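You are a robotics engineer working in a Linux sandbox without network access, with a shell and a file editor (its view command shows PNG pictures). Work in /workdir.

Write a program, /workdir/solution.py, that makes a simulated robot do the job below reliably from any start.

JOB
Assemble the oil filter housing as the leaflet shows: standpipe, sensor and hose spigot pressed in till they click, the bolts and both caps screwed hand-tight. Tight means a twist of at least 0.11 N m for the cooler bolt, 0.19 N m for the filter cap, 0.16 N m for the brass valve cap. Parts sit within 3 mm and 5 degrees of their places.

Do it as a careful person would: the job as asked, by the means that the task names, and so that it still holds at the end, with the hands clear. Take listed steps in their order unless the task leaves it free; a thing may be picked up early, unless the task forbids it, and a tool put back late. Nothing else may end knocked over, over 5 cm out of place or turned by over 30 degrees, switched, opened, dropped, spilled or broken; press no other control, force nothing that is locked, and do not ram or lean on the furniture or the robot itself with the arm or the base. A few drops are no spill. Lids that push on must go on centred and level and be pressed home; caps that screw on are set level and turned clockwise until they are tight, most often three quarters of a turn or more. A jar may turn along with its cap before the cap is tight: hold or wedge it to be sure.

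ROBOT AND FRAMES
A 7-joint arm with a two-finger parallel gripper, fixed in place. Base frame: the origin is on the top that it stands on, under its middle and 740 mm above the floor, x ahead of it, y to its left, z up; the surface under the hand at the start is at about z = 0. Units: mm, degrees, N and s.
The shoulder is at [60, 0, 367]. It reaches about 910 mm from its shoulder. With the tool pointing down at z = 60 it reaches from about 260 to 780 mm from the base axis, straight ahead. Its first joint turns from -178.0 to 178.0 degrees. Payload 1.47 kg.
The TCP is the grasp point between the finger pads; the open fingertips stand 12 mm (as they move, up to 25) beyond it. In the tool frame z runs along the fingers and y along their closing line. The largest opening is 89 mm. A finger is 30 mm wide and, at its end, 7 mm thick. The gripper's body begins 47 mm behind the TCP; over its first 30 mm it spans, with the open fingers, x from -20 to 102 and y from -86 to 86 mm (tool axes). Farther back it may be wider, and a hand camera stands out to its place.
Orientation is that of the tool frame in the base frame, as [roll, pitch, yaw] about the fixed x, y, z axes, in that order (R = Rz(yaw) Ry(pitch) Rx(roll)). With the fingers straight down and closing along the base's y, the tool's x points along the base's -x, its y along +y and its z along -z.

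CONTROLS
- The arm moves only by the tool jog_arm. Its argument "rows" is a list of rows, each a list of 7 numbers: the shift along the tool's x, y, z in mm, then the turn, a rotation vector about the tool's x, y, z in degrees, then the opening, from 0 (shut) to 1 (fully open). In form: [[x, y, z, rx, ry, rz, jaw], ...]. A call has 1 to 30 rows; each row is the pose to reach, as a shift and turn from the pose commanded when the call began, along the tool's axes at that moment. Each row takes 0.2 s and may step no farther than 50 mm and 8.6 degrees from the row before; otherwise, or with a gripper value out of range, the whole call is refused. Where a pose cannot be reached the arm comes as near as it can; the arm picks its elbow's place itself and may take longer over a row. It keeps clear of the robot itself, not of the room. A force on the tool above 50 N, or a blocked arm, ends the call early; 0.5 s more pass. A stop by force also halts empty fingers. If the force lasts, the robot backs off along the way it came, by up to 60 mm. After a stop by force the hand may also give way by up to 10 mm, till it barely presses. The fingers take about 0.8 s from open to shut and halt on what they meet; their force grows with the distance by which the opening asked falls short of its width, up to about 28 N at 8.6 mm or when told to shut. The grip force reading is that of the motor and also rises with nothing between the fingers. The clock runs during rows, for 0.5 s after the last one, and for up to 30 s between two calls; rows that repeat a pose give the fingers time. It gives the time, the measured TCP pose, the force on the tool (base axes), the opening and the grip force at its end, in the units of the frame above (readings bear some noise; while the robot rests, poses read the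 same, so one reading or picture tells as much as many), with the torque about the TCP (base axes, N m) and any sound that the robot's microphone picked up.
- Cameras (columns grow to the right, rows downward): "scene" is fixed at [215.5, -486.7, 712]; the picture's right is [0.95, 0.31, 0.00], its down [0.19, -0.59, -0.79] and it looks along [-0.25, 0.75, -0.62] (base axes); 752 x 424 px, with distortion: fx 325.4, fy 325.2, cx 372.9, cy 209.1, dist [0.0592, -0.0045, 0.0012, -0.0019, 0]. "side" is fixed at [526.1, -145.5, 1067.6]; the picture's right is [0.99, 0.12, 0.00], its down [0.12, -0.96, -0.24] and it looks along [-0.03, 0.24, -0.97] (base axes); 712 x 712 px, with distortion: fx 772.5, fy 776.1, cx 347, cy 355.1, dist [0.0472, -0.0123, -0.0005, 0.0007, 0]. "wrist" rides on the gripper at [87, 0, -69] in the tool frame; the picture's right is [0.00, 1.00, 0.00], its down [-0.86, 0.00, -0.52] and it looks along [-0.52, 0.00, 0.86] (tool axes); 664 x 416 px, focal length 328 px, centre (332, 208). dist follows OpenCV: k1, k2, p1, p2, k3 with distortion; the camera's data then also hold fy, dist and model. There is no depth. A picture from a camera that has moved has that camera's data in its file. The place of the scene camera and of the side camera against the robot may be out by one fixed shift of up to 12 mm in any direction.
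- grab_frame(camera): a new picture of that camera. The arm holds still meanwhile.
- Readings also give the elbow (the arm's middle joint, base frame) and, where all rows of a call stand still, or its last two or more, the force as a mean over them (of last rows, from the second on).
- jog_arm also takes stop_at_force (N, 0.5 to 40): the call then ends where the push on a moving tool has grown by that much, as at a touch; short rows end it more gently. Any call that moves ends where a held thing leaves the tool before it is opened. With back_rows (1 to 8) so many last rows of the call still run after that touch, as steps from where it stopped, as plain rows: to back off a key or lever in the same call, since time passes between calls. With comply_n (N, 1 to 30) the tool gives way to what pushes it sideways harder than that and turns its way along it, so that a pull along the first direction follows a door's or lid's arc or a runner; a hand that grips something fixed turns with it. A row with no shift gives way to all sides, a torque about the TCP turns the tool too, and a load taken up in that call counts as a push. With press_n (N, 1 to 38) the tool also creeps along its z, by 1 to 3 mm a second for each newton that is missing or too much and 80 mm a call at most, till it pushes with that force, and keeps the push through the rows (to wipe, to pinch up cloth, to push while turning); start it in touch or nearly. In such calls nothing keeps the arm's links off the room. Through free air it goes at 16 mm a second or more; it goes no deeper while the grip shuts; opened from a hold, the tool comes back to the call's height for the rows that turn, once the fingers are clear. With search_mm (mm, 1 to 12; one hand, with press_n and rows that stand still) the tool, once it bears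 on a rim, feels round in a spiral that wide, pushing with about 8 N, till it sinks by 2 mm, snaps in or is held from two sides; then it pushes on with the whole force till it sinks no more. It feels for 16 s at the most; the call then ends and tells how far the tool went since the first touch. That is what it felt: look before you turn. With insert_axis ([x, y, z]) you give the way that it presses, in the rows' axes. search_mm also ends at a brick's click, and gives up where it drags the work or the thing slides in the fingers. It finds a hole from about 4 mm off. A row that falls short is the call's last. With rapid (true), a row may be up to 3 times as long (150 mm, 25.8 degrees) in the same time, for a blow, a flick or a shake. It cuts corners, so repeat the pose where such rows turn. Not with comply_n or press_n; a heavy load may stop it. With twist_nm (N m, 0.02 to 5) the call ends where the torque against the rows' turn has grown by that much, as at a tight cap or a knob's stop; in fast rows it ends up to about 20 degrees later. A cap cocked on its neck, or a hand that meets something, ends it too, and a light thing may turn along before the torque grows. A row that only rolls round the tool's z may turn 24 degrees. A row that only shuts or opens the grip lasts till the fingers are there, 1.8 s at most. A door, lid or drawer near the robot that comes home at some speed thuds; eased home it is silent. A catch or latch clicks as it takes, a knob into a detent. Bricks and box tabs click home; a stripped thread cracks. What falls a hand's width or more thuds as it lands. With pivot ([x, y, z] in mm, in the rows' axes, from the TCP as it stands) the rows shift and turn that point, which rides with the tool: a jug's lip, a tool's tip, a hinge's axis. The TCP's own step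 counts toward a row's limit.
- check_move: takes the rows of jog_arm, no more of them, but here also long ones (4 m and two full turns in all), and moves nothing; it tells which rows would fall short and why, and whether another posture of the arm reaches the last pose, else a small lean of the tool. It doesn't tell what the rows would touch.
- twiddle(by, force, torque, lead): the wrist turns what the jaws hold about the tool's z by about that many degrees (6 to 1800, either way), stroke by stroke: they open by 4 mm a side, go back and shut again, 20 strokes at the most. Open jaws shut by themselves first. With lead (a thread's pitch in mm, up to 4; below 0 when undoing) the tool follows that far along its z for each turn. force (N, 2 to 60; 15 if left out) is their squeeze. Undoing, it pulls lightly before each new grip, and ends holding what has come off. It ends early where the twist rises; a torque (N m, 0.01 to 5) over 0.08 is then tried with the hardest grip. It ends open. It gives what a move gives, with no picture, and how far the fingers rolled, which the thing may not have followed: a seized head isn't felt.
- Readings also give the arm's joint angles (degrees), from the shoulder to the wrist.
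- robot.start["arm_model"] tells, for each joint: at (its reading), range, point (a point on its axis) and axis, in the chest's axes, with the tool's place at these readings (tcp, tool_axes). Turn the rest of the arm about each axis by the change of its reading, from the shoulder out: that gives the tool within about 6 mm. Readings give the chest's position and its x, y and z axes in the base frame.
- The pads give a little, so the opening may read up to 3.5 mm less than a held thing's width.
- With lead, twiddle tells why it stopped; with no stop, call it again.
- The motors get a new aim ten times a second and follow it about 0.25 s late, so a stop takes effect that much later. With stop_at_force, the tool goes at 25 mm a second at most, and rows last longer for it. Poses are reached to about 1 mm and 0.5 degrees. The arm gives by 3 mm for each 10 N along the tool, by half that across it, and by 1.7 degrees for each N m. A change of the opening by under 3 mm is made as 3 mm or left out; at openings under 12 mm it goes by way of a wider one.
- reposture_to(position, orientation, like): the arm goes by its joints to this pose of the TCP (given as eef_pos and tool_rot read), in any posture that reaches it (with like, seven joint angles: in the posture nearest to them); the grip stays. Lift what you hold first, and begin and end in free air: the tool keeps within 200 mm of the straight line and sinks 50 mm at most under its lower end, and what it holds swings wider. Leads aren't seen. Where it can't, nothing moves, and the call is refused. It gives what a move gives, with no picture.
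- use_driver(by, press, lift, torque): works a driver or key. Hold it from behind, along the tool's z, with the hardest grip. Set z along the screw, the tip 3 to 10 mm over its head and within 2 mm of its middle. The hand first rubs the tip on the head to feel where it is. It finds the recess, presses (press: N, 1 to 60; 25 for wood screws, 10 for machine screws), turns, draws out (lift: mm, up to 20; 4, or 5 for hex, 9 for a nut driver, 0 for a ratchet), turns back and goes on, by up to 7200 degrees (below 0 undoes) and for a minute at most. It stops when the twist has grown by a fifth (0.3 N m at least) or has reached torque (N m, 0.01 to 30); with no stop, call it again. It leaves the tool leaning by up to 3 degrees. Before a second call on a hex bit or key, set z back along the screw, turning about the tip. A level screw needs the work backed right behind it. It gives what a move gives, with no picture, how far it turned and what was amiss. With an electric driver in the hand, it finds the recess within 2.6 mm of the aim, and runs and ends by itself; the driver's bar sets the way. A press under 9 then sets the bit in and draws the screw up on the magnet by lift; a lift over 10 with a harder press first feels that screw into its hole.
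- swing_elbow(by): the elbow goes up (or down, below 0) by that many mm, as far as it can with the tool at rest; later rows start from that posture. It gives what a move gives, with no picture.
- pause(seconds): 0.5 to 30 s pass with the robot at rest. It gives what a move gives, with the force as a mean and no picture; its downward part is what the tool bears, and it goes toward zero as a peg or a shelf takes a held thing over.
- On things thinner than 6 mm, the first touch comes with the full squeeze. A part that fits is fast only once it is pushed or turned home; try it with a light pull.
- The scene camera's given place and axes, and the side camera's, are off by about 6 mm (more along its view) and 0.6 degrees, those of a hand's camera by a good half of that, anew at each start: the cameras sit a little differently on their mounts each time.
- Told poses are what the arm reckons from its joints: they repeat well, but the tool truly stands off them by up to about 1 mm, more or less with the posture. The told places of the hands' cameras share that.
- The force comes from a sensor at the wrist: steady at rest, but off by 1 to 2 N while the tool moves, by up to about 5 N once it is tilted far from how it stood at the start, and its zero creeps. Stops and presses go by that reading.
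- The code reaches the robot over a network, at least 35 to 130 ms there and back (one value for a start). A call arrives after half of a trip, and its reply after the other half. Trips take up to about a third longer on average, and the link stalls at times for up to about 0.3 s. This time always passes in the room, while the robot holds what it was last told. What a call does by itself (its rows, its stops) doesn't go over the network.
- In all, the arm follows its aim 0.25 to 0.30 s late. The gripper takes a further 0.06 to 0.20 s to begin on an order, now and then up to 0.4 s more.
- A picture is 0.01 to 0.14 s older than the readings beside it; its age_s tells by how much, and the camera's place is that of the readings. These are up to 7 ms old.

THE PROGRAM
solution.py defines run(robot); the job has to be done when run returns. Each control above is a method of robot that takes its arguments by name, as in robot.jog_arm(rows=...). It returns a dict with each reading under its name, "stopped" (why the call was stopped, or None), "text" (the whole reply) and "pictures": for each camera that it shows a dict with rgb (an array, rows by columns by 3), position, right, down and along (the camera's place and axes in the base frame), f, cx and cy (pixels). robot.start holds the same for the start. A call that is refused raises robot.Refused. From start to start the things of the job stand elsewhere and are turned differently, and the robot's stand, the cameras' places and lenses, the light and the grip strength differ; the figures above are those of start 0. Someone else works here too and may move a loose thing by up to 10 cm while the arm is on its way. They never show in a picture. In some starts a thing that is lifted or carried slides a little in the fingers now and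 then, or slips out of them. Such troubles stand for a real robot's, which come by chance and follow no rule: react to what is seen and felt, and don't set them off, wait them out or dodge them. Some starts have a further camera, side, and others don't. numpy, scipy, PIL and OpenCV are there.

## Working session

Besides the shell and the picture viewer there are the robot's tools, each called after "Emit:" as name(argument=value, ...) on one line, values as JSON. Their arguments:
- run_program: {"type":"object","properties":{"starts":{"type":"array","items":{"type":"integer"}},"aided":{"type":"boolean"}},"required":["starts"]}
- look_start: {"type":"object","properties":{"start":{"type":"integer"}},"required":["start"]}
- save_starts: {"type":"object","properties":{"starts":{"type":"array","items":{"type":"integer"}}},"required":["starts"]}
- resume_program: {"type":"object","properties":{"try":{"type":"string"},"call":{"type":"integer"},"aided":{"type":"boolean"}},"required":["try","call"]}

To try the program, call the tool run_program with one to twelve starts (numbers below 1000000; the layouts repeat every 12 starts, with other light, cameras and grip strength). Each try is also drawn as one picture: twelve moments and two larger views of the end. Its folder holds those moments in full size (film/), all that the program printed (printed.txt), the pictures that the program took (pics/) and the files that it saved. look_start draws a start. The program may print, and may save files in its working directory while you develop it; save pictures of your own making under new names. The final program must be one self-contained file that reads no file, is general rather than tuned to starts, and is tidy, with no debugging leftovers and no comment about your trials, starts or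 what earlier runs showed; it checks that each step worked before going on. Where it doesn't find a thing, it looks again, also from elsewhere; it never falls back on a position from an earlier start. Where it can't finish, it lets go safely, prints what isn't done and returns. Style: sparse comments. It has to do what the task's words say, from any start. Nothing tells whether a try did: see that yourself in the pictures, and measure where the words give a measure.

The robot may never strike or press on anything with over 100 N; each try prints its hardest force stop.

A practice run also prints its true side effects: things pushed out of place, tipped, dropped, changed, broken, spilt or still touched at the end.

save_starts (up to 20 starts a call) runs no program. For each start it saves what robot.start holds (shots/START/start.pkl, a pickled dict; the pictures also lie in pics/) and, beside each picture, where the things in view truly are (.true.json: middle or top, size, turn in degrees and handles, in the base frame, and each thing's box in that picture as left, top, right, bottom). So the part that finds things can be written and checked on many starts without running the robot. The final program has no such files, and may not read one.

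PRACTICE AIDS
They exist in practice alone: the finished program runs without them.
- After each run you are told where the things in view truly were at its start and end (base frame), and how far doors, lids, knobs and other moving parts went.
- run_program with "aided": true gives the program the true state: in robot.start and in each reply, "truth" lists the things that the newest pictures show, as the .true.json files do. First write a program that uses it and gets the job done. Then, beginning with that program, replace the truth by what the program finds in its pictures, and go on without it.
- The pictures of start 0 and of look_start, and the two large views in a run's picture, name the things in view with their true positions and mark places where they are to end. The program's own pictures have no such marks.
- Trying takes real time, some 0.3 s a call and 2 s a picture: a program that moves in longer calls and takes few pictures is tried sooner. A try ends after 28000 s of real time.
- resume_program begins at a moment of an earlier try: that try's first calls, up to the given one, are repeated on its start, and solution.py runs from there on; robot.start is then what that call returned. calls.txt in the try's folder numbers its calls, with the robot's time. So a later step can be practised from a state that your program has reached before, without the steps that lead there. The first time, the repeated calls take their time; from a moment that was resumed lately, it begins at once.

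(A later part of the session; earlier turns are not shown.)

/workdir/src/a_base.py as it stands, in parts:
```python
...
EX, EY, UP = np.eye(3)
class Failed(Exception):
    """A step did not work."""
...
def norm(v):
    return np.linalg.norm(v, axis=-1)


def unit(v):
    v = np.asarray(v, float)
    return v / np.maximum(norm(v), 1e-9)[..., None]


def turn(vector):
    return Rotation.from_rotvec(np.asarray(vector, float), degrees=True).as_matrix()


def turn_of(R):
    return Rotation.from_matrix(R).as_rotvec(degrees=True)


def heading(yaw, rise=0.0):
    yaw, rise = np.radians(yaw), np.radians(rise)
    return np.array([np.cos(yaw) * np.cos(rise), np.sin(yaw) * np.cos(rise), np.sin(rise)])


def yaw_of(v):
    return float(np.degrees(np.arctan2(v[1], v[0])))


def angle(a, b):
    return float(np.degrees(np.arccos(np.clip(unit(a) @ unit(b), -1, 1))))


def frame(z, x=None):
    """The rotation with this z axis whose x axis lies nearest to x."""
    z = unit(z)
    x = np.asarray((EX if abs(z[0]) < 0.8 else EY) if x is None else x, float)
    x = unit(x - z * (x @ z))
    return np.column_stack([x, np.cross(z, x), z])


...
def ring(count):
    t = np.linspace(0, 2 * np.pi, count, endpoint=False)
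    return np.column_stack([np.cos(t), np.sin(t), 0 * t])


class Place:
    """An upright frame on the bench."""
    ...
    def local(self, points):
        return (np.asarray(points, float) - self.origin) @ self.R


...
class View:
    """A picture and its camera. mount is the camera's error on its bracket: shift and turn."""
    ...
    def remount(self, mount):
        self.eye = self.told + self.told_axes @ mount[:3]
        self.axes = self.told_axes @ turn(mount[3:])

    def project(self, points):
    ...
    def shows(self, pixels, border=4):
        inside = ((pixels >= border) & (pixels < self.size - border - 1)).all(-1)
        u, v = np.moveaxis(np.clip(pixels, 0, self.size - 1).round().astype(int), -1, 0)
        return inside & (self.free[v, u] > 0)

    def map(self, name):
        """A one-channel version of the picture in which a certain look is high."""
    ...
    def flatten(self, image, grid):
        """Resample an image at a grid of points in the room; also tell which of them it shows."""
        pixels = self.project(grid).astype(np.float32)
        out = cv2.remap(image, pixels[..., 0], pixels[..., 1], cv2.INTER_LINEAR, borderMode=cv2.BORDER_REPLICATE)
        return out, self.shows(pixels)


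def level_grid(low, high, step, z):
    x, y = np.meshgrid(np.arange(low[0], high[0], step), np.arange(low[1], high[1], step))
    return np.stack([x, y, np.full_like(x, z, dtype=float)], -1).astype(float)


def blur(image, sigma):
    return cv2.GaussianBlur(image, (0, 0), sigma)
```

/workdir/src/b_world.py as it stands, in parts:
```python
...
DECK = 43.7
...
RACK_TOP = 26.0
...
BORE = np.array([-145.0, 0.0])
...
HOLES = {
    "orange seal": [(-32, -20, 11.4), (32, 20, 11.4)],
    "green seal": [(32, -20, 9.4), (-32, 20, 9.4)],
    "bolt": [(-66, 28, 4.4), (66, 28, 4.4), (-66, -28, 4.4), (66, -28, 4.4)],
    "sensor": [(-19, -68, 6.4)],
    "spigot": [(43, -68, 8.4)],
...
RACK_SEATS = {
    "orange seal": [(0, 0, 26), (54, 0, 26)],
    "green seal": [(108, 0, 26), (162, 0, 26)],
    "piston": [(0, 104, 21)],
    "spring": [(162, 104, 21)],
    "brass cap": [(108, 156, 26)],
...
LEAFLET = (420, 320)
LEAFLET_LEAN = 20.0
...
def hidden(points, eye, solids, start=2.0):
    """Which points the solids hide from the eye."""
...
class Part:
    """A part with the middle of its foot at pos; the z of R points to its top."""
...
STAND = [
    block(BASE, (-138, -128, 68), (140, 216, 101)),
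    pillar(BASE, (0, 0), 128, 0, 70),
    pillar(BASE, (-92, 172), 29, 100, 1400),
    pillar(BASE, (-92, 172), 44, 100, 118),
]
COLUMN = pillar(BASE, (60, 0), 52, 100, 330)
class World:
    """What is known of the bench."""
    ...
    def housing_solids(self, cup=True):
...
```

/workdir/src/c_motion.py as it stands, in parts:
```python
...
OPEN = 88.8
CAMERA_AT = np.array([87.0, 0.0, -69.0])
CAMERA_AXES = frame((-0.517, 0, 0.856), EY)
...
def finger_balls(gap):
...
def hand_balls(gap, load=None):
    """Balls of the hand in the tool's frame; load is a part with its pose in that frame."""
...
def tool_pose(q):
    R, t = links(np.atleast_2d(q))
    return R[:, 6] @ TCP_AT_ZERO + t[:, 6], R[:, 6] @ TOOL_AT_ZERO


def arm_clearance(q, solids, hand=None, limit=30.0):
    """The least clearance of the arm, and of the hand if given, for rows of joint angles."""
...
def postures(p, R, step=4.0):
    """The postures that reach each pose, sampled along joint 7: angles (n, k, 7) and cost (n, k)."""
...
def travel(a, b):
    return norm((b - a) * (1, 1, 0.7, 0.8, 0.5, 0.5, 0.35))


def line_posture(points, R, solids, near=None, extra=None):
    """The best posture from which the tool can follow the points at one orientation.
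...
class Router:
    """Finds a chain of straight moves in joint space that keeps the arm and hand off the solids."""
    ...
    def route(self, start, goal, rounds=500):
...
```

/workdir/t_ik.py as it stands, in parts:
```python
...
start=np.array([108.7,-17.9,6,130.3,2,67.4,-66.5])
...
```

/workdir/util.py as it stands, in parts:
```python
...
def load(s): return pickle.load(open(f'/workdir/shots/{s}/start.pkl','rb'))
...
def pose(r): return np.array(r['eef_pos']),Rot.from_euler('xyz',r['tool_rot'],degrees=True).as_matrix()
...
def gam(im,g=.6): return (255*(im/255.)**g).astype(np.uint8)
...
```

```bash
cd /workdir
cat > src/d_vision.py <<'E'


# ---------------------------------------------------------------- fitting outlines to pictures

class Outline:
    """Points on a thing's edges in its own frame, with the edges' directions and the way out.

    Across each edge the picture map named in looks falls outward; a name with "?" may also rise.
    """

    def __init__(self, points, tangents, outward, looks):
        self.points = np.asarray(points, float)
        self.tangents = np.broadcast_to(tangents, self.points.shape)
        self.outward = np.broadcast_to(outward, self.points.shape)
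        self.looks = np.broadcast_to(np.asarray(looks, "U8"), len(self.points))

    def __add__(self, other):
        return Outline(*(np.concatenate([getattr(self, k), getattr(other, k)])
                         for k in ("points", "tangents", "outward", "looks")))

    def __len__(self):
        return len(self.points)

    def only(self, keep):
        return Outline(self.points[keep], self.tangents[keep], self.outward[keep], self.looks[keep])

    def seen(self, view, pos, R):
        """Pixels and outward normals in the picture."""
        points = self.points @ R.T + pos
        pixels = view.project(points)
        t = unit(view.project(points + self.tangents @ R.T * 0.3) - pixels)
        normals = np.column_stack([t[:, 1], -t[:, 0]])
        out = view.project(points + self.outward @ R.T * 0.3) - pixels
        return pixels, normals * np.where((normals * out).sum(1) < 0, -1, 1)[:, None]


def join(outlines):
    return sum(outlines[1:], outlines[0])


def circle(centre, radius, look, count=24):
    out = ring(count)
    return Outline(np.asarray(centre) + out * radius, np.cross(UP, out), out, look)


def segment(a, b, outward, look, count):
    a, b = np.asarray(a, float), np.asarray(b, float)
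    return Outline(a + ((np.arange(count) + 0.5) / count)[:, None] * (b - a), unit(b - a), outward, look)


def rectangle(low, high, z, look, inset=10.0, spacing=8.0):
    (x0, y0), (x1, y1) = low, high
    nx, ny = int((x1 - x0) / spacing), int((y1 - y0) / spacing)
    return join([segment((x0 + inset, y, z), (x1 - inset, y, z), s * EY, look, nx) for y, s in ((y0, -1), (y1, 1))]
                + [segment((x, y0 + inset, z), (x, y1 - inset, z), s * EX, look, ny) for x, s in ((x0, -1), (x1, 1))])


def steps_across(view, outline, pixels, normals, width):
    """The fall of each point's map over one pixel, at offsets along its normal."""
    offsets = np.linspace(-width, width, 2 * int(np.ceil(width * 3)) + 1)
    falls = np.zeros((len(pixels), len(offsets)))
    for look in set(outline.looks):
        i = outline.looks == look
        at = (pixels[i, None] + offsets[:, None] * normals[i, None]).astype(np.float32)
        half = (0.6 * normals[i, None]).astype(np.float32)
        image = view.map(look.rstrip("?"))
        inner, outer = (map_coordinates(image, np.moveaxis((at + s * half)[..., ::-1], -1, 0), order=1, mode="nearest")
                        for s in (-1, 1))
        falls[i] = np.abs(inner - outer) if look.endswith("?") else inner - outer
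    return offsets, falls


def find_edges(view, outline, pos, R, width):
    """The picture's edge next to each point: pixels, normals and weights from 0 to 1."""
    pixels, normals = outline.seen(view, pos, R)
    offsets, falls = steps_across(view, outline, pixels, normals, width)
    j = (falls * (1 - 0.4 * (offsets / width) ** 2)).argmax(1)
    rows, k = np.arange(len(j)), np.clip(j, 1, len(offsets) - 2)
    near = np.clip(k[:, None] + np.arange(-3, 4), 0, len(offsets) - 1)
    share = np.maximum(falls[rows[:, None], near] - 0.6 * falls[rows, k, None], 0) + 1e-9
    shift = (share * offsets[near]).sum(1) / share.sum(1)
    weight = np.clip((falls[rows, k] - 0.015) / 0.06, 0, 1) * (j == k)
    return pixels + shift[:, None] * normals, normals, weight


def visible(view, outline, pos, R, solids):
    points = outline.points @ R.T + pos
    keep = view.shows(view.project(points))
    if keep.any() and solids:
        keep[keep] = ~hidden(points[keep], view.eye, solids)
    return outline.only(keep)


def fit_outline(views, outline_for, pose_of, spread, widths, solids=()):
    """Fit the numbers x of pose_of(x) so that the outline lies on the pictures' edges.

    x starts at zero, and spread tells how far each number may be off.
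    """
    x = np.zeros(len(spread))
    spread = np.asarray(spread, float)
    for width in widths:
        pos, R = pose_of(x)
        marks = []
        for view in views:
            outline = visible(view, outline_for(view, pos, R), pos, R, solids)
            if len(outline):
                marks.append((view, outline.points, *find_edges(view, outline, pos, R, width)))
        if not marks:
            break

        def misses(x):
            pos, R = pose_of(x)
            return np.concatenate([((v.project(p @ R.T + pos) - e) * n).sum(1) for v, p, e, n, _ in marks])

        weight = np.concatenate([m[4] for m in marks])
        miss = misses(x)
        J = np.column_stack([(misses(x + d) - miss) / 0.01 for d in np.eye(len(x)) * 0.01])
        move = np.zeros(len(x))
        for scale in (width, width / 2, width / 3, width / 4):
            w = weight / (1 + ((miss + J @ move) / max(scale, 0.5)) ** 2) / max(width / 2, 1.0) ** 2
            move = -np.linalg.solve(J.T @ (J * w[:, None]) + np.diag(spread ** -2), J.T @ (w * miss) + x / spread ** 2)
        x = x + move
    return x


def support(view, outline, pos, R, solids=(), width=1.0, full=0.08):
    """How well the picture bears out the visible outline, from 0 to 1, and the share that is visible."""
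    shown = visible(view, outline, pos, R, solids)
    if len(shown) < 6:
        return 0.0, 0.0
    _, falls = steps_across(view, shown, *shown.seen(view, pos, R), width)
    return float(np.clip(falls.max(1) / full, 0, 1).mean()), len(shown) / len(outline)


def level_pose(pos, R):
    """pose_of for a shift and a turn about the vertical."""
    return lambda x: (pos + x[:3], turn(UP * x[3]) @ R)


def best_shift(view, outline, pos, R, reach, solids=()):
    """The level shift within reach that lays the outline best on the picture's edges."""
    outline = visible(view, outline, pos, R, solids)
    if len(outline) < 6:
        return np.zeros(3)
    step = max(0.8, reach / 12)
    shifts = level_grid((-reach, -reach), (reach + 0.1, reach + 0.1), step, 0).reshape(-1, 3)
    _, normals = outline.seen(view, pos, R)
    pixels = view.project((outline.points @ R.T + pos)[None] + shifts[:, None])
    half = normals * max(1.0, step * view.focal[0] / norm(pos - view.eye))
    total = np.zeros(len(shifts))
    for look in set(outline.looks):
        i = outline.looks == look
        image = view.map(look.rstrip("?"))
        inner, outer = (cv2.remap(image, (pixels[:, i] + s * half[i]).astype(np.float32), None, cv2.INTER_LINEAR,
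                                  borderMode=cv2.BORDER_REPLICATE) for s in (-1, 1))
        total += np.tanh((np.abs(inner - outer) if look.endswith("?") else inner - outer) / 0.2).sum(1)
    return shifts[total.argmax()]


# ---------------------------------------------------------------- housing, rack and leaflet

def spots(view, look, grid, radius, full=0.15):
    """How much each point of a level grid looks like a spot of that size."""
    size = radius / (grid[0, 1, 0] - grid[0, 0, 0])
    image, seen = view.flatten(view.map(look), grid)
    return np.clip((blur(image, size * 0.6) - blur(image, size * 2)) / full, -0.5, 1) * seen


def find_pattern(marks, grid, yaws):
    """The place at which the maps are highest at their points, and its score."""
    step = grid[0, 1, 0] - grid[0, 0, 0]
    pad, (h, w) = int(280 / step), grid.shape[:2]
    marks = [(np.pad(image, pad), np.array(points, float)[:, :2]) for image, points in marks]
    best = (-1e9, None)
    for yaw in yaws:
        total = np.zeros((h, w), np.float32)
        for image, points in marks:
            for u, v in np.round(points @ turn(UP * yaw)[:2, :2].T / step).astype(int) + pad:
                total += image[v:v + h, u:u + w]
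        i = np.unravel_index(total.argmax(), total.shape)
        if total[i] > best[0]:
            best = (float(total[i]), Place(grid[i][:2], yaw))
    return best


def spot_rack(view):
    grid = level_grid((-850, -900), (980, 900), 4, 36)
    marks = [(spots(view, look, grid, radius, 0.25), RACK_SEATS[kind]) for kind, look, radius in
             (("orange seal", "orange", 10), ("green seal", "green", 9), ("spring", "blue", 7), ("brass cap", "yellow", 14))]
    score, place = find_pattern(marks, grid, range(0, 360, 3))
    return score / 6, place


def spot_housing(view, guess):
    grid = level_grid(guess.origin - 220, guess.origin + 220, 2, DECK)
    ports = sum((HOLES[k] for k in ("orange seal", "green seal", "sensor", "spigot")), [])
    marks = [(spots(view, "dark", grid, 9, 0.25), ports), (spots(view, "dark", grid, 5, 0.25), HOLES["bolt"]),
             (spots(view, "light", grid, 22, 0.1) / 2, [(0, 0), (10, -50), (-50, -55), (-100, 0), (0, 25), (55, 0)])]
    score, place = find_pattern(marks, grid, guess.yaw + np.arange(-40, 40, 1.5))
    return score / 13, place


def housing_outline():
    holes = [circle((x, y, DECK), r, "dark", 32 if r > 8 else 20) for x, y, r in sum(HOLES.values(), [])]
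    return join(holes + [circle((*BORE, DECK), 7.4, "dark")])


def calibrate(views, housing, solids):
    """Fit the hand camera's mount and the housing's place together to several pictures of the holes."""
    outline, marks = housing_outline(), []
    for view in views:
        pos = housing.origin + best_shift(view, outline, housing.origin, housing.R, 12, solids)
        pose_of = level_pose(pos, housing.R)
        pos, R = pose_of(fit_outline([view], lambda *_: outline, pose_of, (5, 5, 5, 3), (4, 2.5, 1.5, 1.2), solids))
        quality, share = support(view, outline, pos, R, solids)
        if quality > 0.7 and share > 0.4:
            shown = visible(view, outline, pos, R, solids)
            marks.append((view, shown.points, *find_edges(view, shown, pos, R, 1.2)))
    if len(marks) < 3:
        raise Failed("the housing's holes are not seen")

    def misses(x):
        place, drifts = Place(housing.origin + x[6:9], housing.yaw + x[9]), x[10:].reshape(-1, 3)
        out = [x[:3] / 3, x[3:6] / 0.4, x[8:9] / 0.6, x[10:] / 0.35]
        for (view, points, edges, normals, weight), drift in zip(marks, drifts):
            view.remount(x[:6])
            out.append(((view.project(place.at(points) + drift) - edges) * normals).sum(1) * weight)
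        return np.concatenate(out)

    x = least_squares(misses, np.zeros(10 + 3 * len(marks)), max_nfev=12).x
    print("calibration", x[:10], len(marks), np.std(misses(x)), np.std(x[10:]))  #DBG
    return x[:6], Place(housing.origin[:2] + x[6:8], housing.yaw + x[9])


def rack_outline():
    holes = [(x, 52, 4.3) for x in (0, 54, 108, 162)] + [(54, 104, 6.3), (108, 104, 8.3), (0, 156, 7.3)]
    return (join([circle((x, y, RACK_TOP), r, "dark") for x, y, r in holes])
            + rectangle((-27, -27), (189, 183), RACK_TOP - 1, "yellow", spacing=12))


def fit_rack(views, rack, solids, reach=16):
    """The rack's place from a near guess, and how well the pictures bear it out."""
    outline = rack_outline()
    view = max(views, key=lambda v: len(visible(v, outline, rack.origin, rack.R, solids)) / norm(v.eye - rack.origin) ** 0.3)
    best = (-1.0, rack)
    for yaw in rack.yaw + np.array([0, -3, 3]):
        R = turn(UP * yaw)
        pos = rack.at([81, 78, 0]) - R @ (81, 78, 0)
        pose_of = level_pose(pos + best_shift(view, outline, pos, R, reach, solids), R)
        pos, R = pose_of(fit_outline(views, lambda *_: outline, pose_of, (5, 5, 0.3, 3), (5, 3, 2, 1.5), solids))
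        holes = outline.only(outline.looks == "dark")
        quality = support(view, holes, pos, R, solids)[0]
        if quality > best[0]:
            best = (quality, Place(pos[:2], yaw_of(R[:, 0])))
    return best


def leaflet_outline():
    w, up = LEAFLET[0] / 2, turn(-EX * LEAFLET_LEAN) @ UP
    return join([segment((-w, 0, 1), (w, 0, 1), -EY, "light", 24)]
                + [segment((s * w, 0, 1), s * w * EX + up * 170, s * EX, "light", 10) for s in (-1, 1)])


def find_leaflet(views, housing, solids):
    """The middle of the leaflet's foot and its yaw, or None."""
    outline = leaflet_outline()
    shifts = housing.at(level_grid((-330, 70), (200, 330), 6, 0).reshape(-1, 3))
    best = (0.0, None)
    for yaw in housing.yaw + np.arange(-30, 31, 2):
        R = turn(UP * yaw)
        total, count = np.zeros((len(shifts), len(outline))), np.zeros((len(shifts), len(outline)))
        for view in views:
            inner, outer = (view.project(shifts[:, None] + (outline.points + s * 5 * outline.outward) @ R.T)
                            for s in (-1, 1))
            seen = view.shows(inner) & view.shows(outer)
            a, b = (cv2.remap(view.map("light"), p.astype(np.float32), None, cv2.INTER_LINEAR) for p in (inner, outer))
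            total += np.clip((a - b) / 0.4, -0.3, 1) * seen
            count += seen
        score = (total / (count + 0.3)).mean(1)
        if score.max() > best[0]:
            best = (float(score.max()), Place(shifts[score.argmax()][:2], yaw))
    print("leaflet score", round(best[0], 2))  #DBG
    if best[0] < 0.45:
        return None
    pose_of = level_pose(best[1].origin, best[1].R)
    pos, R = pose_of(fit_outline(views, lambda *_: outline, pose_of, (6, 6, 0.3, 2), (5, 3), solids))
    return Place(pos[:2], yaw_of(R[:, 0]))
E
cat > src/f_arm.py <<'E'


# ---------------------------------------------------------------- driving the arm

class Arm:
    """The robot, with its last readings and the pose it was last told."""

    def __init__(self, robot, world):
        self.robot, self.world = robot, world
        self.rng = np.random.default_rng(1)
        self.mount = np.zeros(6)
        self.load = None
        self.read(robot.start)
        self.aim = (self.p, self.R)
        self.opening = self.gap

    def read(self, reply):
        self.reply = reply
        self.p = np.array(reply["eef_pos"], float)
        self.R = Rotation.from_euler("xyz", reply["tool_rot"], degrees=True).as_matrix()
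        self.q = np.array(reply["joint angles"], float)
        self.gap = float(reply["finger_gap"])
        self.force = np.array(reply["contact_force"], float)
        return reply

    def call(self, name, **arguments):
        try:
            reply = self.read(getattr(self.robot, name)(**arguments))
        except self.robot.Refused as refusal:
            raise Failed(f"{name} was refused: {refusal}")
        trace(self, name, arguments)  #DBG
        return reply

    def jog(self, poses, **options):
        """Run one row for each pose. Returns why the arm stopped early, or None."""
        p0, R0 = self.aim
        jaw = float(np.clip(self.opening / OPEN, 0, 1))
        rows = [[*map(float, R0.T @ (p - p0)), *map(float, turn_of(R0.T @ R)), jaw] for p, R in poses]
        stopped = self.call("jog_arm", rows=rows, **options)["stopped"]
        lost = stopped or "press_n" in options or norm(self.p - poses[-1][0]) > 14
        self.aim = (self.p, self.R) if lost else poses[-1]
        return stopped

    def slide(self, p, R=None, step=25.0, rest=0, **options):
        """Move the tool along a straight line."""
        p0, R0 = self.aim
        spin = np.zeros(3) if R is None else turn_of(R @ R0.T)
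        count = int(np.clip(np.ceil(max(norm(p - p0) / step, norm(spin) / 6)), 1, 30 - rest))
        poses = [(p0 + (p - p0) * s, turn(spin * s) @ R0) for s in np.arange(1, count + 1) / count]
        return self.jog(poses + poses[-1:] * rest, **options)

    def settle(self, p, R, within=0.35):
        """Go to a pose and take out what the arm falls short by."""
        self.slide(p, R, rest=1)
        for _ in range(3):
            if norm(p - self.p) < within and norm(turn_of(R @ self.R.T)) < 0.4 or norm(p - self.p) > 4:
                break
            self.slide(self.aim[0] + p - self.p, R @ self.R.T @ self.aim[1], rest=1)

    def set_gap(self, gap):
        self.opening = float(np.clip(gap, 0, OPEN))
        self.jog([self.aim] * 3)

    def hand(self):
        return hand_balls(self.gap, self.load)

    def hop(self, q):
        p, R = (a[0] for a in tool_pose(q))
        orientation = Rotation.from_matrix(R @ turn((0.003, 0.004, 0))).as_euler("xyz", degrees=True)
        stopped = self.call("reposture_to", position=p.tolist(), orientation=orientation.tolist(), like=q.tolist())["stopped"]
        self.aim = (self.p, self.R) if stopped else (p, R)
        if stopped:
            raise Failed(f"the arm was stopped on its way: {stopped}")

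    def go(self, goal, without=()):
        """Go to a posture by short joint moves round whatever is known to be in the way."""
        for attempt in range(4):
            router = Router(self.world.solids(without), self.hand(), self.rng)
            router.MARGIN = (16.0, 24.0, 10.0, 16.0)[attempt]
            path = router.route(self.q, goal)
            if path is None:
                if attempt >= 2:
                    break
                continue
            try:
                for q in self.stages(path, 1.0 if attempt == 0 else 0.5):
                    self.hop(q)
                    if travel(self.q, q) > 22:
                        break
                else:
                    return
            except Failed as trouble:
                print("  route:", trouble)  #DBG
                if "refused" not in str(trouble):
                    raise
        raise Failed("there is no free way for the arm")

    @staticmethod
    def stages(path, scale):
        """Cut a path into hops so short that the arm goes them as planned."""
        for a, b in zip(path, path[1:]):
            for count in range(1, 20):
                q = a + np.linspace(0, 1, 2 * count + 1)[:, None] * (b - a)
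                p = tool_pose(q)[0]
                bow = norm(p[1::2] - (p[:-1:2] + p[2::2]) / 2).max()
                if np.abs((b - a) * (1, 1, 1, 1, 0.8, 1, 0.5)).max() / count < 50 * scale and bow < 35 * scale:
                    break
            yield from q[2::2]

    def view(self, camera="wrist"):
        reply = self.robot.grab_frame(camera=camera)
        view = self.make_view(reply["pictures"][camera], camera)
        keep_view(self, view, reply["pictures"][camera], camera)  #DBG
        return view

    def make_view(self, picture, camera):
        if camera != "wrist":
            return View(picture)
        view = View(picture, self.mount)
        R = view.told_axes @ CAMERA_AXES.T
        view.tool = (self.p, self.R)
        for x, y, z, r in finger_balls(self.gap):
            centre = view.told + R @ ((x, y, z) - CAMERA_AT)
            depth = (centre - view.eye) @ view.axes[:, 2]
            if depth > 25:
                size = (r + 2.2) * view.focal[0] / depth * norm(centre - view.eye) / depth
                cv2.circle(view.free, tuple(int(c) for c in view.project(centre).round()), int(size), 0, -1)
        return view

    def look(self, target, distance, slants=(0, 15, 30), prefer=None, avoid=(), upper=25.0):
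        """Take a picture of a point from about that distance, as nearly from the first slant as may be.

        prefer rates the camera's axes; avoid holds views whose line of sight is not to be repeated.
        """
        solids = self.world.solids()
        poses, costs = [], []
        for slant, scale in itertools.product(slants, (1.0, 1.25, 1.6)):
            for bearing in range(0, 360, 30) if slant else (0,):
                sight = -heading(bearing, 90 - slant)
                eye = target - sight * distance * scale
                if hidden(target[None], eye, solids + [COLUMN], upper)[0]:
                    continue
                again = sum(3 * max(0.0, 1 - angle(sight, target - v.eye) / 30) for v in avoid)
                for roll in range(0, 360, 30):
                    axes = frame(sight, heading(roll)) @ turn(-EX * 6)
                    R = axes @ CAMERA_AXES.T
                    poses.append((eye - R @ CAMERA_AT, R))
                    costs.append(abs(slant - slants[0]) / 14 + (scale - 1) * 4 + again + (prefer(axes) if prefer else 0))
        if not poses:
            raise Failed("there is no line of sight")
        p, R = (np.array(a) for a in zip(*poses))
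        q, cost = postures(p, R, 8.0)
        cost = cost + travel(self.q, q) / 90
        pick = cost.argmin(1)
        q, cost = q[np.arange(len(p)), pick], cost.min(1) + costs
        order = np.argsort(cost)[:np.isfinite(cost).sum()]
        tries = 0
        for i in range(0, len(order), 30):
            some = order[i:i + 30]
            for j in some[arm_clearance(q[some], solids, self.hand()) > 20]:
                try:
                    self.go(q[j])
                    return self.view()
                except Failed:
                    tries += 1
                    if tries > 3:
                        raise
        raise Failed("there is no place to look from")
E
cat > src/y_debug.py <<'E'
import pickle, time  #DBG
np.set_printoptions(precision=2, suppress=True, linewidth=170)  #DBG
KEPT = []  #DBG
TRACE = open("trace.txt", "w")  #DBG
COUNT = [0]  #DBG
def trace(arm, name, arguments):  #DBG
    r = arm.reply; COUNT[0] += 1  #DBG
    a = {k: v for k, v in arguments.items() if k not in ("rows", "position", "orientation", "like")}  #DBG
    extra = [l for l in r["text"].split("\n") if not l.startswith(("t:", "eef_pos", "tool_rot", "contact_force", "moment", "finger_", "joint", "elbow", "chest"))]  #DBG
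    dev = f"dev {np.abs(arm.q - arguments['like']).max():.0f}" if "like" in arguments else (np.array(arguments["rows"][-1]), len(arguments["rows"])) if "rows" in arguments else ""  #DBG
    print(COUNT[0], r["t"], name[:7], dev, a, "p", arm.p, "F", arm.force, "M", r["moment"], "gap", arm.gap, r["finger_force"], r["stopped"] or "", " | ".join(extra), file=TRACE, flush=True)  #DBG
def keep_view(arm, view, picture, camera):  #DBG
    COUNT[0] += 1  #DBG
    view.number = len(KEPT); KEPT.append(COUNT[0])  #DBG
    print(COUNT[0], "picture", view.number, camera, file=TRACE, flush=True)  #DBG
    with open("views.pkl", "ab") as f:  #DBG
        pickle.dump(dict(call=COUNT[0], camera=camera, picture={**picture, "rgb": cv2.imencode(".png", picture["rgb"])[1]}, p=arm.p, R=arm.R, gap=arm.gap, q=arm.q, mount=arm.mount, load=arm.load and (arm.load.kind, arm.load.pos, arm.load.R), places=[w and (w.origin, w.yaw) for w in (arm.world.housing, arm.world.rack, arm.world.leaflet)], parts=[(w.kind, w.pos, w.R, w.fitted) for w in arm.world.parts], truth=arm.reply.get("truth")), f)  #DBG
def say(*words):  #DBG
    print(f"[{COUNT[0]}]", *words); print("##", *words, file=TRACE, flush=True)  #DBG
E
cat > build.py <<'E'
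import glob,sys
final='final' in sys.argv
extra=[a for a in sys.argv[1:] if a.endswith('.py')]
fs=sorted(glob.glob('/workdir/src/*.py'))
s=''.join(open(f).read() for f in fs+extra)
if final: s=''.join(l for l in s.splitlines(True) if not l.rstrip().endswith('#DBG')).rstrip()+'\n'
compile(s,'solution.py','exec')
open('/workdir/solution.py','w').write(s); print(len(s.splitlines()),'lines')
E
cat > dev.py <<'E'
import glob,pickle,time,os,json,sys
for _f in sorted(glob.glob('/workdir/src/[a-x]*.py')): exec(compile(open(_f).read(),_f,'exec'))
from util import mosaic,gam,truth,load,rackpose
np.set_printoptions(precision=2,suppress=True,linewidth=170)
def say(*a): print(*a)
def rundir(r): return glob.glob(f'/workdir/runs/{int(r):03d}_*')[0] if str(r).isdigit() else r
def views_of(r):
    out=[]
    with open(rundir(r)+'/views.pkl','rb') as f:
        while True:
            try: d=pickle.load(f)
            except EOFError: break
            d['picture']['rgb']=cv2.imdecode(d['picture']['rgb'],1); out.append(d)
    return out
def mkview(d,mount=None):
    a=Arm.__new__(Arm); a.mount=d['mount'] if mount is None else mount; a.p,a.R,a.gap=d['p'],d['R'],d['gap']
    v=a.make_view(d['picture'],d['camera']); v.d=d; return v
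def mkworld(d):
    w=World(); w.housing,w.rack,w.leaflet=[p and Place(*p) for p in d['places']]
    for k,p,R,f in d['parts']:
        w.parts.append(Part(k,p,R)); w.parts[-1].fitted=f
    return w
def crop(view,centre,size=120,scale=3,marks=(),g=.75):
    c=view.project(centre); M=np.array([[scale,0,scale*(size/2-c[0])],[0,scale,scale*(size/2-c[1])]])
    im=gam(cv2.warpAffine(view.rgb[:,:,::-1].copy(),M,(int(size*scale),)*2,flags=cv2.INTER_CUBIC),g)
    for px,col in marks:
        for u in px@M[:,:2].T+M[:,2]: cv2.circle(im,(int(u[0]*8),int(u[1]*8)),6,col,-1,cv2.LINE_AA,3)
    return im
E
cat > x_survey.py <<'E'
KINDS={'cooler bolt':'bolt','white standpipe':'standpipe','oil pressure sensor':'sensor','filter cap':'filter cap','oil filter':'filter','new oil cooler':'cooler'}
def run(robot):
    world=World(); arm=Arm(robot,world)
    v=arm.make_view(robot.start['pictures']['scene'],'scene')
    score,rack=spot_rack(v); world.rack=rack; world.housing=Place(rack.at([-160,85,0]),rack.yaw); say('rack',score)
    v0=arm.look(world.housing.at([60,0,30]),420)
    score,world.housing=spot_housing(v0,world.housing); say('housing',score,world.housing.origin,world.housing.yaw)
    h=world.housing
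    v1=arm.look(h.at([-60,160,0]),430,(30,15,45),prefer=lambda a:2*(1-abs(a[:,0]@h.R[:,0])))
    world.leaflet=find_leaflet([v0,v1],h,world.housing_solids()+STAND)
    if world.leaflet: say('leaflet',h.local(world.leaflet.origin),world.leaflet.yaw-h.yaw)
    V=[]
    for k,sl in enumerate(((0,15,30),(35,25,15),(35,25,15),(35,25,15),(10,25,0))):
        V.append(arm.look(h.at([-15,-20,DECK]),225,sl,avoid=V,prefer=lambda a:sum(2*max(0,a[:,0]@v.axes[:,0])**2 for v in V)))
    arm.mount,world.housing=calibrate(V,h,world.housing_solids()[-1:]); h=world.housing; say('housing',h.origin,h.yaw)
    for y,xs in ((-170,(-400,-130,130,370)),(130,(370,130,-130,-400))):
        for x in xs:
            t=h.at([x,y,10])
            try: arm.look(t,330,(0,15,30,45))
            except Failed as e: say('survey',x,y,e)
    for t in robot.start['truth']:
        if t['name'] in KINDS:
            try:
                v=arm.look(np.array(t['centre']),190,(10,25,40)); say(t['name'],v.number)
            except Failed as e: say(t['name'],e)
E
python3 build.py x_survey.py
```

```text
1189 lines
```

Emit:
run_program(starts=[13,20], aided=true)

```text
start 13: the program crashed; ended at 2 s after 2 calls; force stops 0; side effects: none; picture: runs/008_start13/film.png
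truly, at the start (base frame, mm): large orange seal middle [262.0, -505.0, 33.0], turned -90.0 degrees; small green seal middle [263.0, -613.0, 33.0], turned -90.0 degrees; small green seal middle [263.0, -667.0, 33.0], turned -90.0 degrees; large orange seal middle [262.0, -559.0, 33.0], turned -90.0 degrees; new oil cooler middle [178.0, -9.0, 24.0], turned -92.0 degrees; oil filter middle [385.0, -47.0, 36.0], turned -147.0 degrees; valve piston middle [366.0, -504.0, 35.0], turned -90.0 degrees; valve spring middle [367.0, -666.0, 31.0], turned -90.0 degrees; cooler bolt middle [39.0, -682.0, 9.0], turned -70.0 degrees; cooler bolt middle [189.0, -669.0, 9.0], turned -54.0 degrees; cooler bolt middle [89.0, -437.0, 9.0], turned 44.0 degrees; cooler bolt middle [378.0, -397.0, 9.0], turned -79.0 degrees; white standpipe middle [128.0, -344.0, 13.0], turned -20.0 degrees; filter cap middle [558.0, -82.0, 31.0], turned 180.0 degrees; brass valve cap middle [419.0, -612.0, 48.0], turned -90.0 degrees; oil pressure sensor middle [403.0, -317.0, 11.0], turned 81.0 degrees
truly, at the end (base frame, mm): large orange seal middle [262.0, -505.0, 33.0], turned -90.0 degrees; small green seal middle [263.0, -613.0, 33.0], turned -90.0 degrees; small green seal middle [263.0, -667.0, 33.0], turned -90.0 degrees; large orange seal middle [262.0, -559.0, 33.0], turned -90.0 degrees; new oil cooler middle [178.0, -9.0, 24.0], turned -92.0 degrees; oil filter middle [385.0, -47.0, 36.0], turned -147.0 degrees; valve piston middle [366.0, -504.0, 35.0], turned -90.0 degrees; valve spring middle [367.0, -666.0, 31.0], turned -90.0 degrees; cooler bolt middle [39.0, -682.0, 9.0], turned -70.0 degrees; cooler bolt middle [189.0, -669.0, 9.0], turned -54.0 degrees; cooler bolt middle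 [89.0, -437.0, 9.0], turned 44.0 degrees; cooler bolt middle [378.0, -397.0, 9.0], turned -79.0 degrees; white standpipe middle [128.0, -344.0, 13.0], turned -20.0 degrees; filter cap middle [558.0, -82.0, 31.0], turned 180.0 degrees; brass valve cap middle [419.0, -612.0, 48.0], turned -90.0 degrees; oil pressure sensor middle [403.0, -317.0, 11.0], turned 81.0 degrees
[0] rack 0.9814322789510092
[2] housing 1.0 [ 281. -352.    0.] 267.5
Traceback (most recent call last):
  File "solution.py", line 1173, in run
    v1=arm.look(h.at([-60,160,0]),430,(30,15,45),prefer=lambda a:2*(1-abs(a[:,0]@h.R[:,0])))
  File "solution.py", line 1127, in look
    raise Failed("there is no line of sight")
<run_path>.Failed: there is no line of sight

start 20: the program crashed; ended at 2 s after 2 calls; force stops 0; side effects: none; picture: runs/008_start20/film.png
truly, at the start (base frame, mm): large orange seal middle [226.0, 434.0, 33.0], turned 45.0 degrees; small green seal middle [303.0, 511.0, 33.0], turned 45.0 degrees; small green seal middle [341.0, 549.0, 33.0], turned 45.0 degrees; large orange seal middle [264.0, 472.0, 33.0], turned 45.0 degrees; new oil cooler middle [-239.0, 90.0, 24.0], turned -121.0 degrees; oil filter middle [-71.0, 443.0, 36.0], turned 72.0 degrees; valve piston middle [153.0, 508.0, 35.0], turned 45.0 degrees; valve spring middle [267.0, 622.0, 31.0], turned 45.0 degrees; cooler bolt middle [226.0, 257.0, 9.0], turned 79.0 degrees; cooler bolt middle [116.0, 647.0, 9.0], turned -91.0 degrees; cooler bolt middle [394.0, 586.0, 9.0], turned -163.0 degrees; cooler bolt middle [464.0, 577.0, 9.0], turned -113.0 degrees; white standpipe middle [302.0, 688.0, 13.0], turned -72.0 degrees; filter cap middle [-213.0, 305.0, 31.0], turned 97.0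 degrees; brass valve cap middle [192.0, 621.0, 48.0], turned 45.0 degrees; oil pressure sensor middle [254.0, 301.0, 11.0], turned 106.0 degrees
truly, at the end (base frame, mm): large orange seal middle [226.0, 434.0, 33.0], turned 45.0 degrees; small green seal middle [303.0, 511.0, 33.0], turned 45.0 degrees; small green seal middle [341.0, 549.0, 33.0], turned 45.0 degrees; large orange seal middle [264.0, 472.0, 33.0], turned 45.0 degrees; new oil cooler middle [-239.0, 90.0, 24.0], turned -121.0 degrees; oil filter middle [-71.0, 443.0, 36.0], turned 72.0 degrees; valve piston middle [153.0, 508.0, 35.0], turned 45.0 degrees; valve spring middle [267.0, 622.0, 31.0], turned 45.0 degrees; cooler bolt middle [226.0, 257.0, 9.0], turned 79.0 degrees; cooler bolt middle [116.0, 647.0, 9.0], turned -91.0 degrees; cooler bolt middle [394.0, 586.0, 9.0], turned -163.0 degrees; cooler bolt middle [464.0, 577.0, 9.0], turned -113.0 degrees; white standpipe middle [302.0, 688.0, 13.0], turned -72.0 degrees; filter cap middle [-213.0, 305.0, 31.0], turned 97.0 degrees; brass valve cap middle [192.0, 621.0, 48.0], turned 45.0 degrees; oil pressure sensor middle [254.0, 301.0, 11.0], turned 106.0 degrees
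[0] rack 0.9996822675069174
[2] housing 1.0 [ 57.77 377.97   0.  ] 44.0
Traceback (most recent call last):
  File "solution.py", line 1173, in run
    v1=arm.look(h.at([-60,160,0]),430,(30,15,45),prefer=lambda a:2*(1-abs(a[:,0]@h.R[:,0])))
  File "solution.py", line 1127, in look
    raise Failed("there is no line of sight")
<run_path>.Failed: there is no line of sight
```

```bash
cd /workdir && ls -la . src runs
```

```text
.:
total 132
drwxr-xr-x  8 agent agent  4096 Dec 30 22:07 .
drwxr-xr-x 22 root  root   4096 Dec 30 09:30 ..
-rw-r--r--  1 agent agent   391 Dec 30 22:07 build.py
-rw-r--r--  1 agent agent  2620 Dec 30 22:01 carve.py
-rw-r--r--  1 agent agent  1417 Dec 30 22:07 dev.py
-rw-r--r--  1 agent agent  3778 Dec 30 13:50 head.py
-rw-r--r--  1 agent agent   692 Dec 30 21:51 kin0.py
-rw-r--r--  1 agent agent  3705 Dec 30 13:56 meas.py
drwxr-xr-x  2 agent agent  4096 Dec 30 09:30 pics
drwxr-xr-x  9 agent agent  4096 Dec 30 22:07 runs
drwxr-xr-x 34 agent agent  4096 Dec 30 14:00 shots
-rw-r--r--  1 agent agent 52794 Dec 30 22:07 solution.py
drwxr-xr-x  2 agent agent  4096 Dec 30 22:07 src
drwxr-xr-x  3 agent agent  4096 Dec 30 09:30 start0
-rw-r--r--  1 agent agent  1283 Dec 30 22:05 t_ik.py
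-rw-r--r--  1 agent agent  1975 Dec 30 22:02 t_station.py
-rw-r--r--  1 agent agent  3579 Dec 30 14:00 util.py
drwxr-xr-x  2 agent agent  4096 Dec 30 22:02 v
-rw-r--r--  1 agent agent  1618 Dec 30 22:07 x_survey.py

runs:
total 36
drwxr-xr-x 9 agent agent 4096 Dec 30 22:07 .
drwxr-xr-x 8 agent agent 4096 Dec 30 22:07 ..
drwxr-xr-x 4 agent agent 4096 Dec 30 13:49 002_start0
drwxr-xr-x 4 agent agent 4096 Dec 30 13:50 003_start0
drwxr-xr-x 4 agent agent 4096 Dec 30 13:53 004_start0
drwxr-xr-x 4 agent agent 4096 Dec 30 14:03 006_start0
drwxr-xr-x 4 agent agent 4096 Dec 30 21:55 007_start0
drwxr-xr-x 4 agent agent 4096 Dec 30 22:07 008_start13
drwxr-xr-x 4 agent agent 4096 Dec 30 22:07 008_start20

src:
total 72
drwxr-xr-x 2 agent agent  4096 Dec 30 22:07 .
drwxr-xr-x 8 agent agent  4096 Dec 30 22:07 ..
-rw-r--r-- 1 agent agent  5509 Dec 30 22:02 a_base.py
-rw-r--r-- 1 agent agent  9004 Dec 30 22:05 b_world.py
-rw-r--r-- 1 agent agent 13903 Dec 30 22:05 c_motion.py
-rw-r--r-- 1 agent agent 13542 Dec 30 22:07 d_vision.py
-rw-r--r-- 1 agent agent  7505 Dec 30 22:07 f_arm.py
-rw-r--r-- 1 agent agent  1713 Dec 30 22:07 y_debug.py
```

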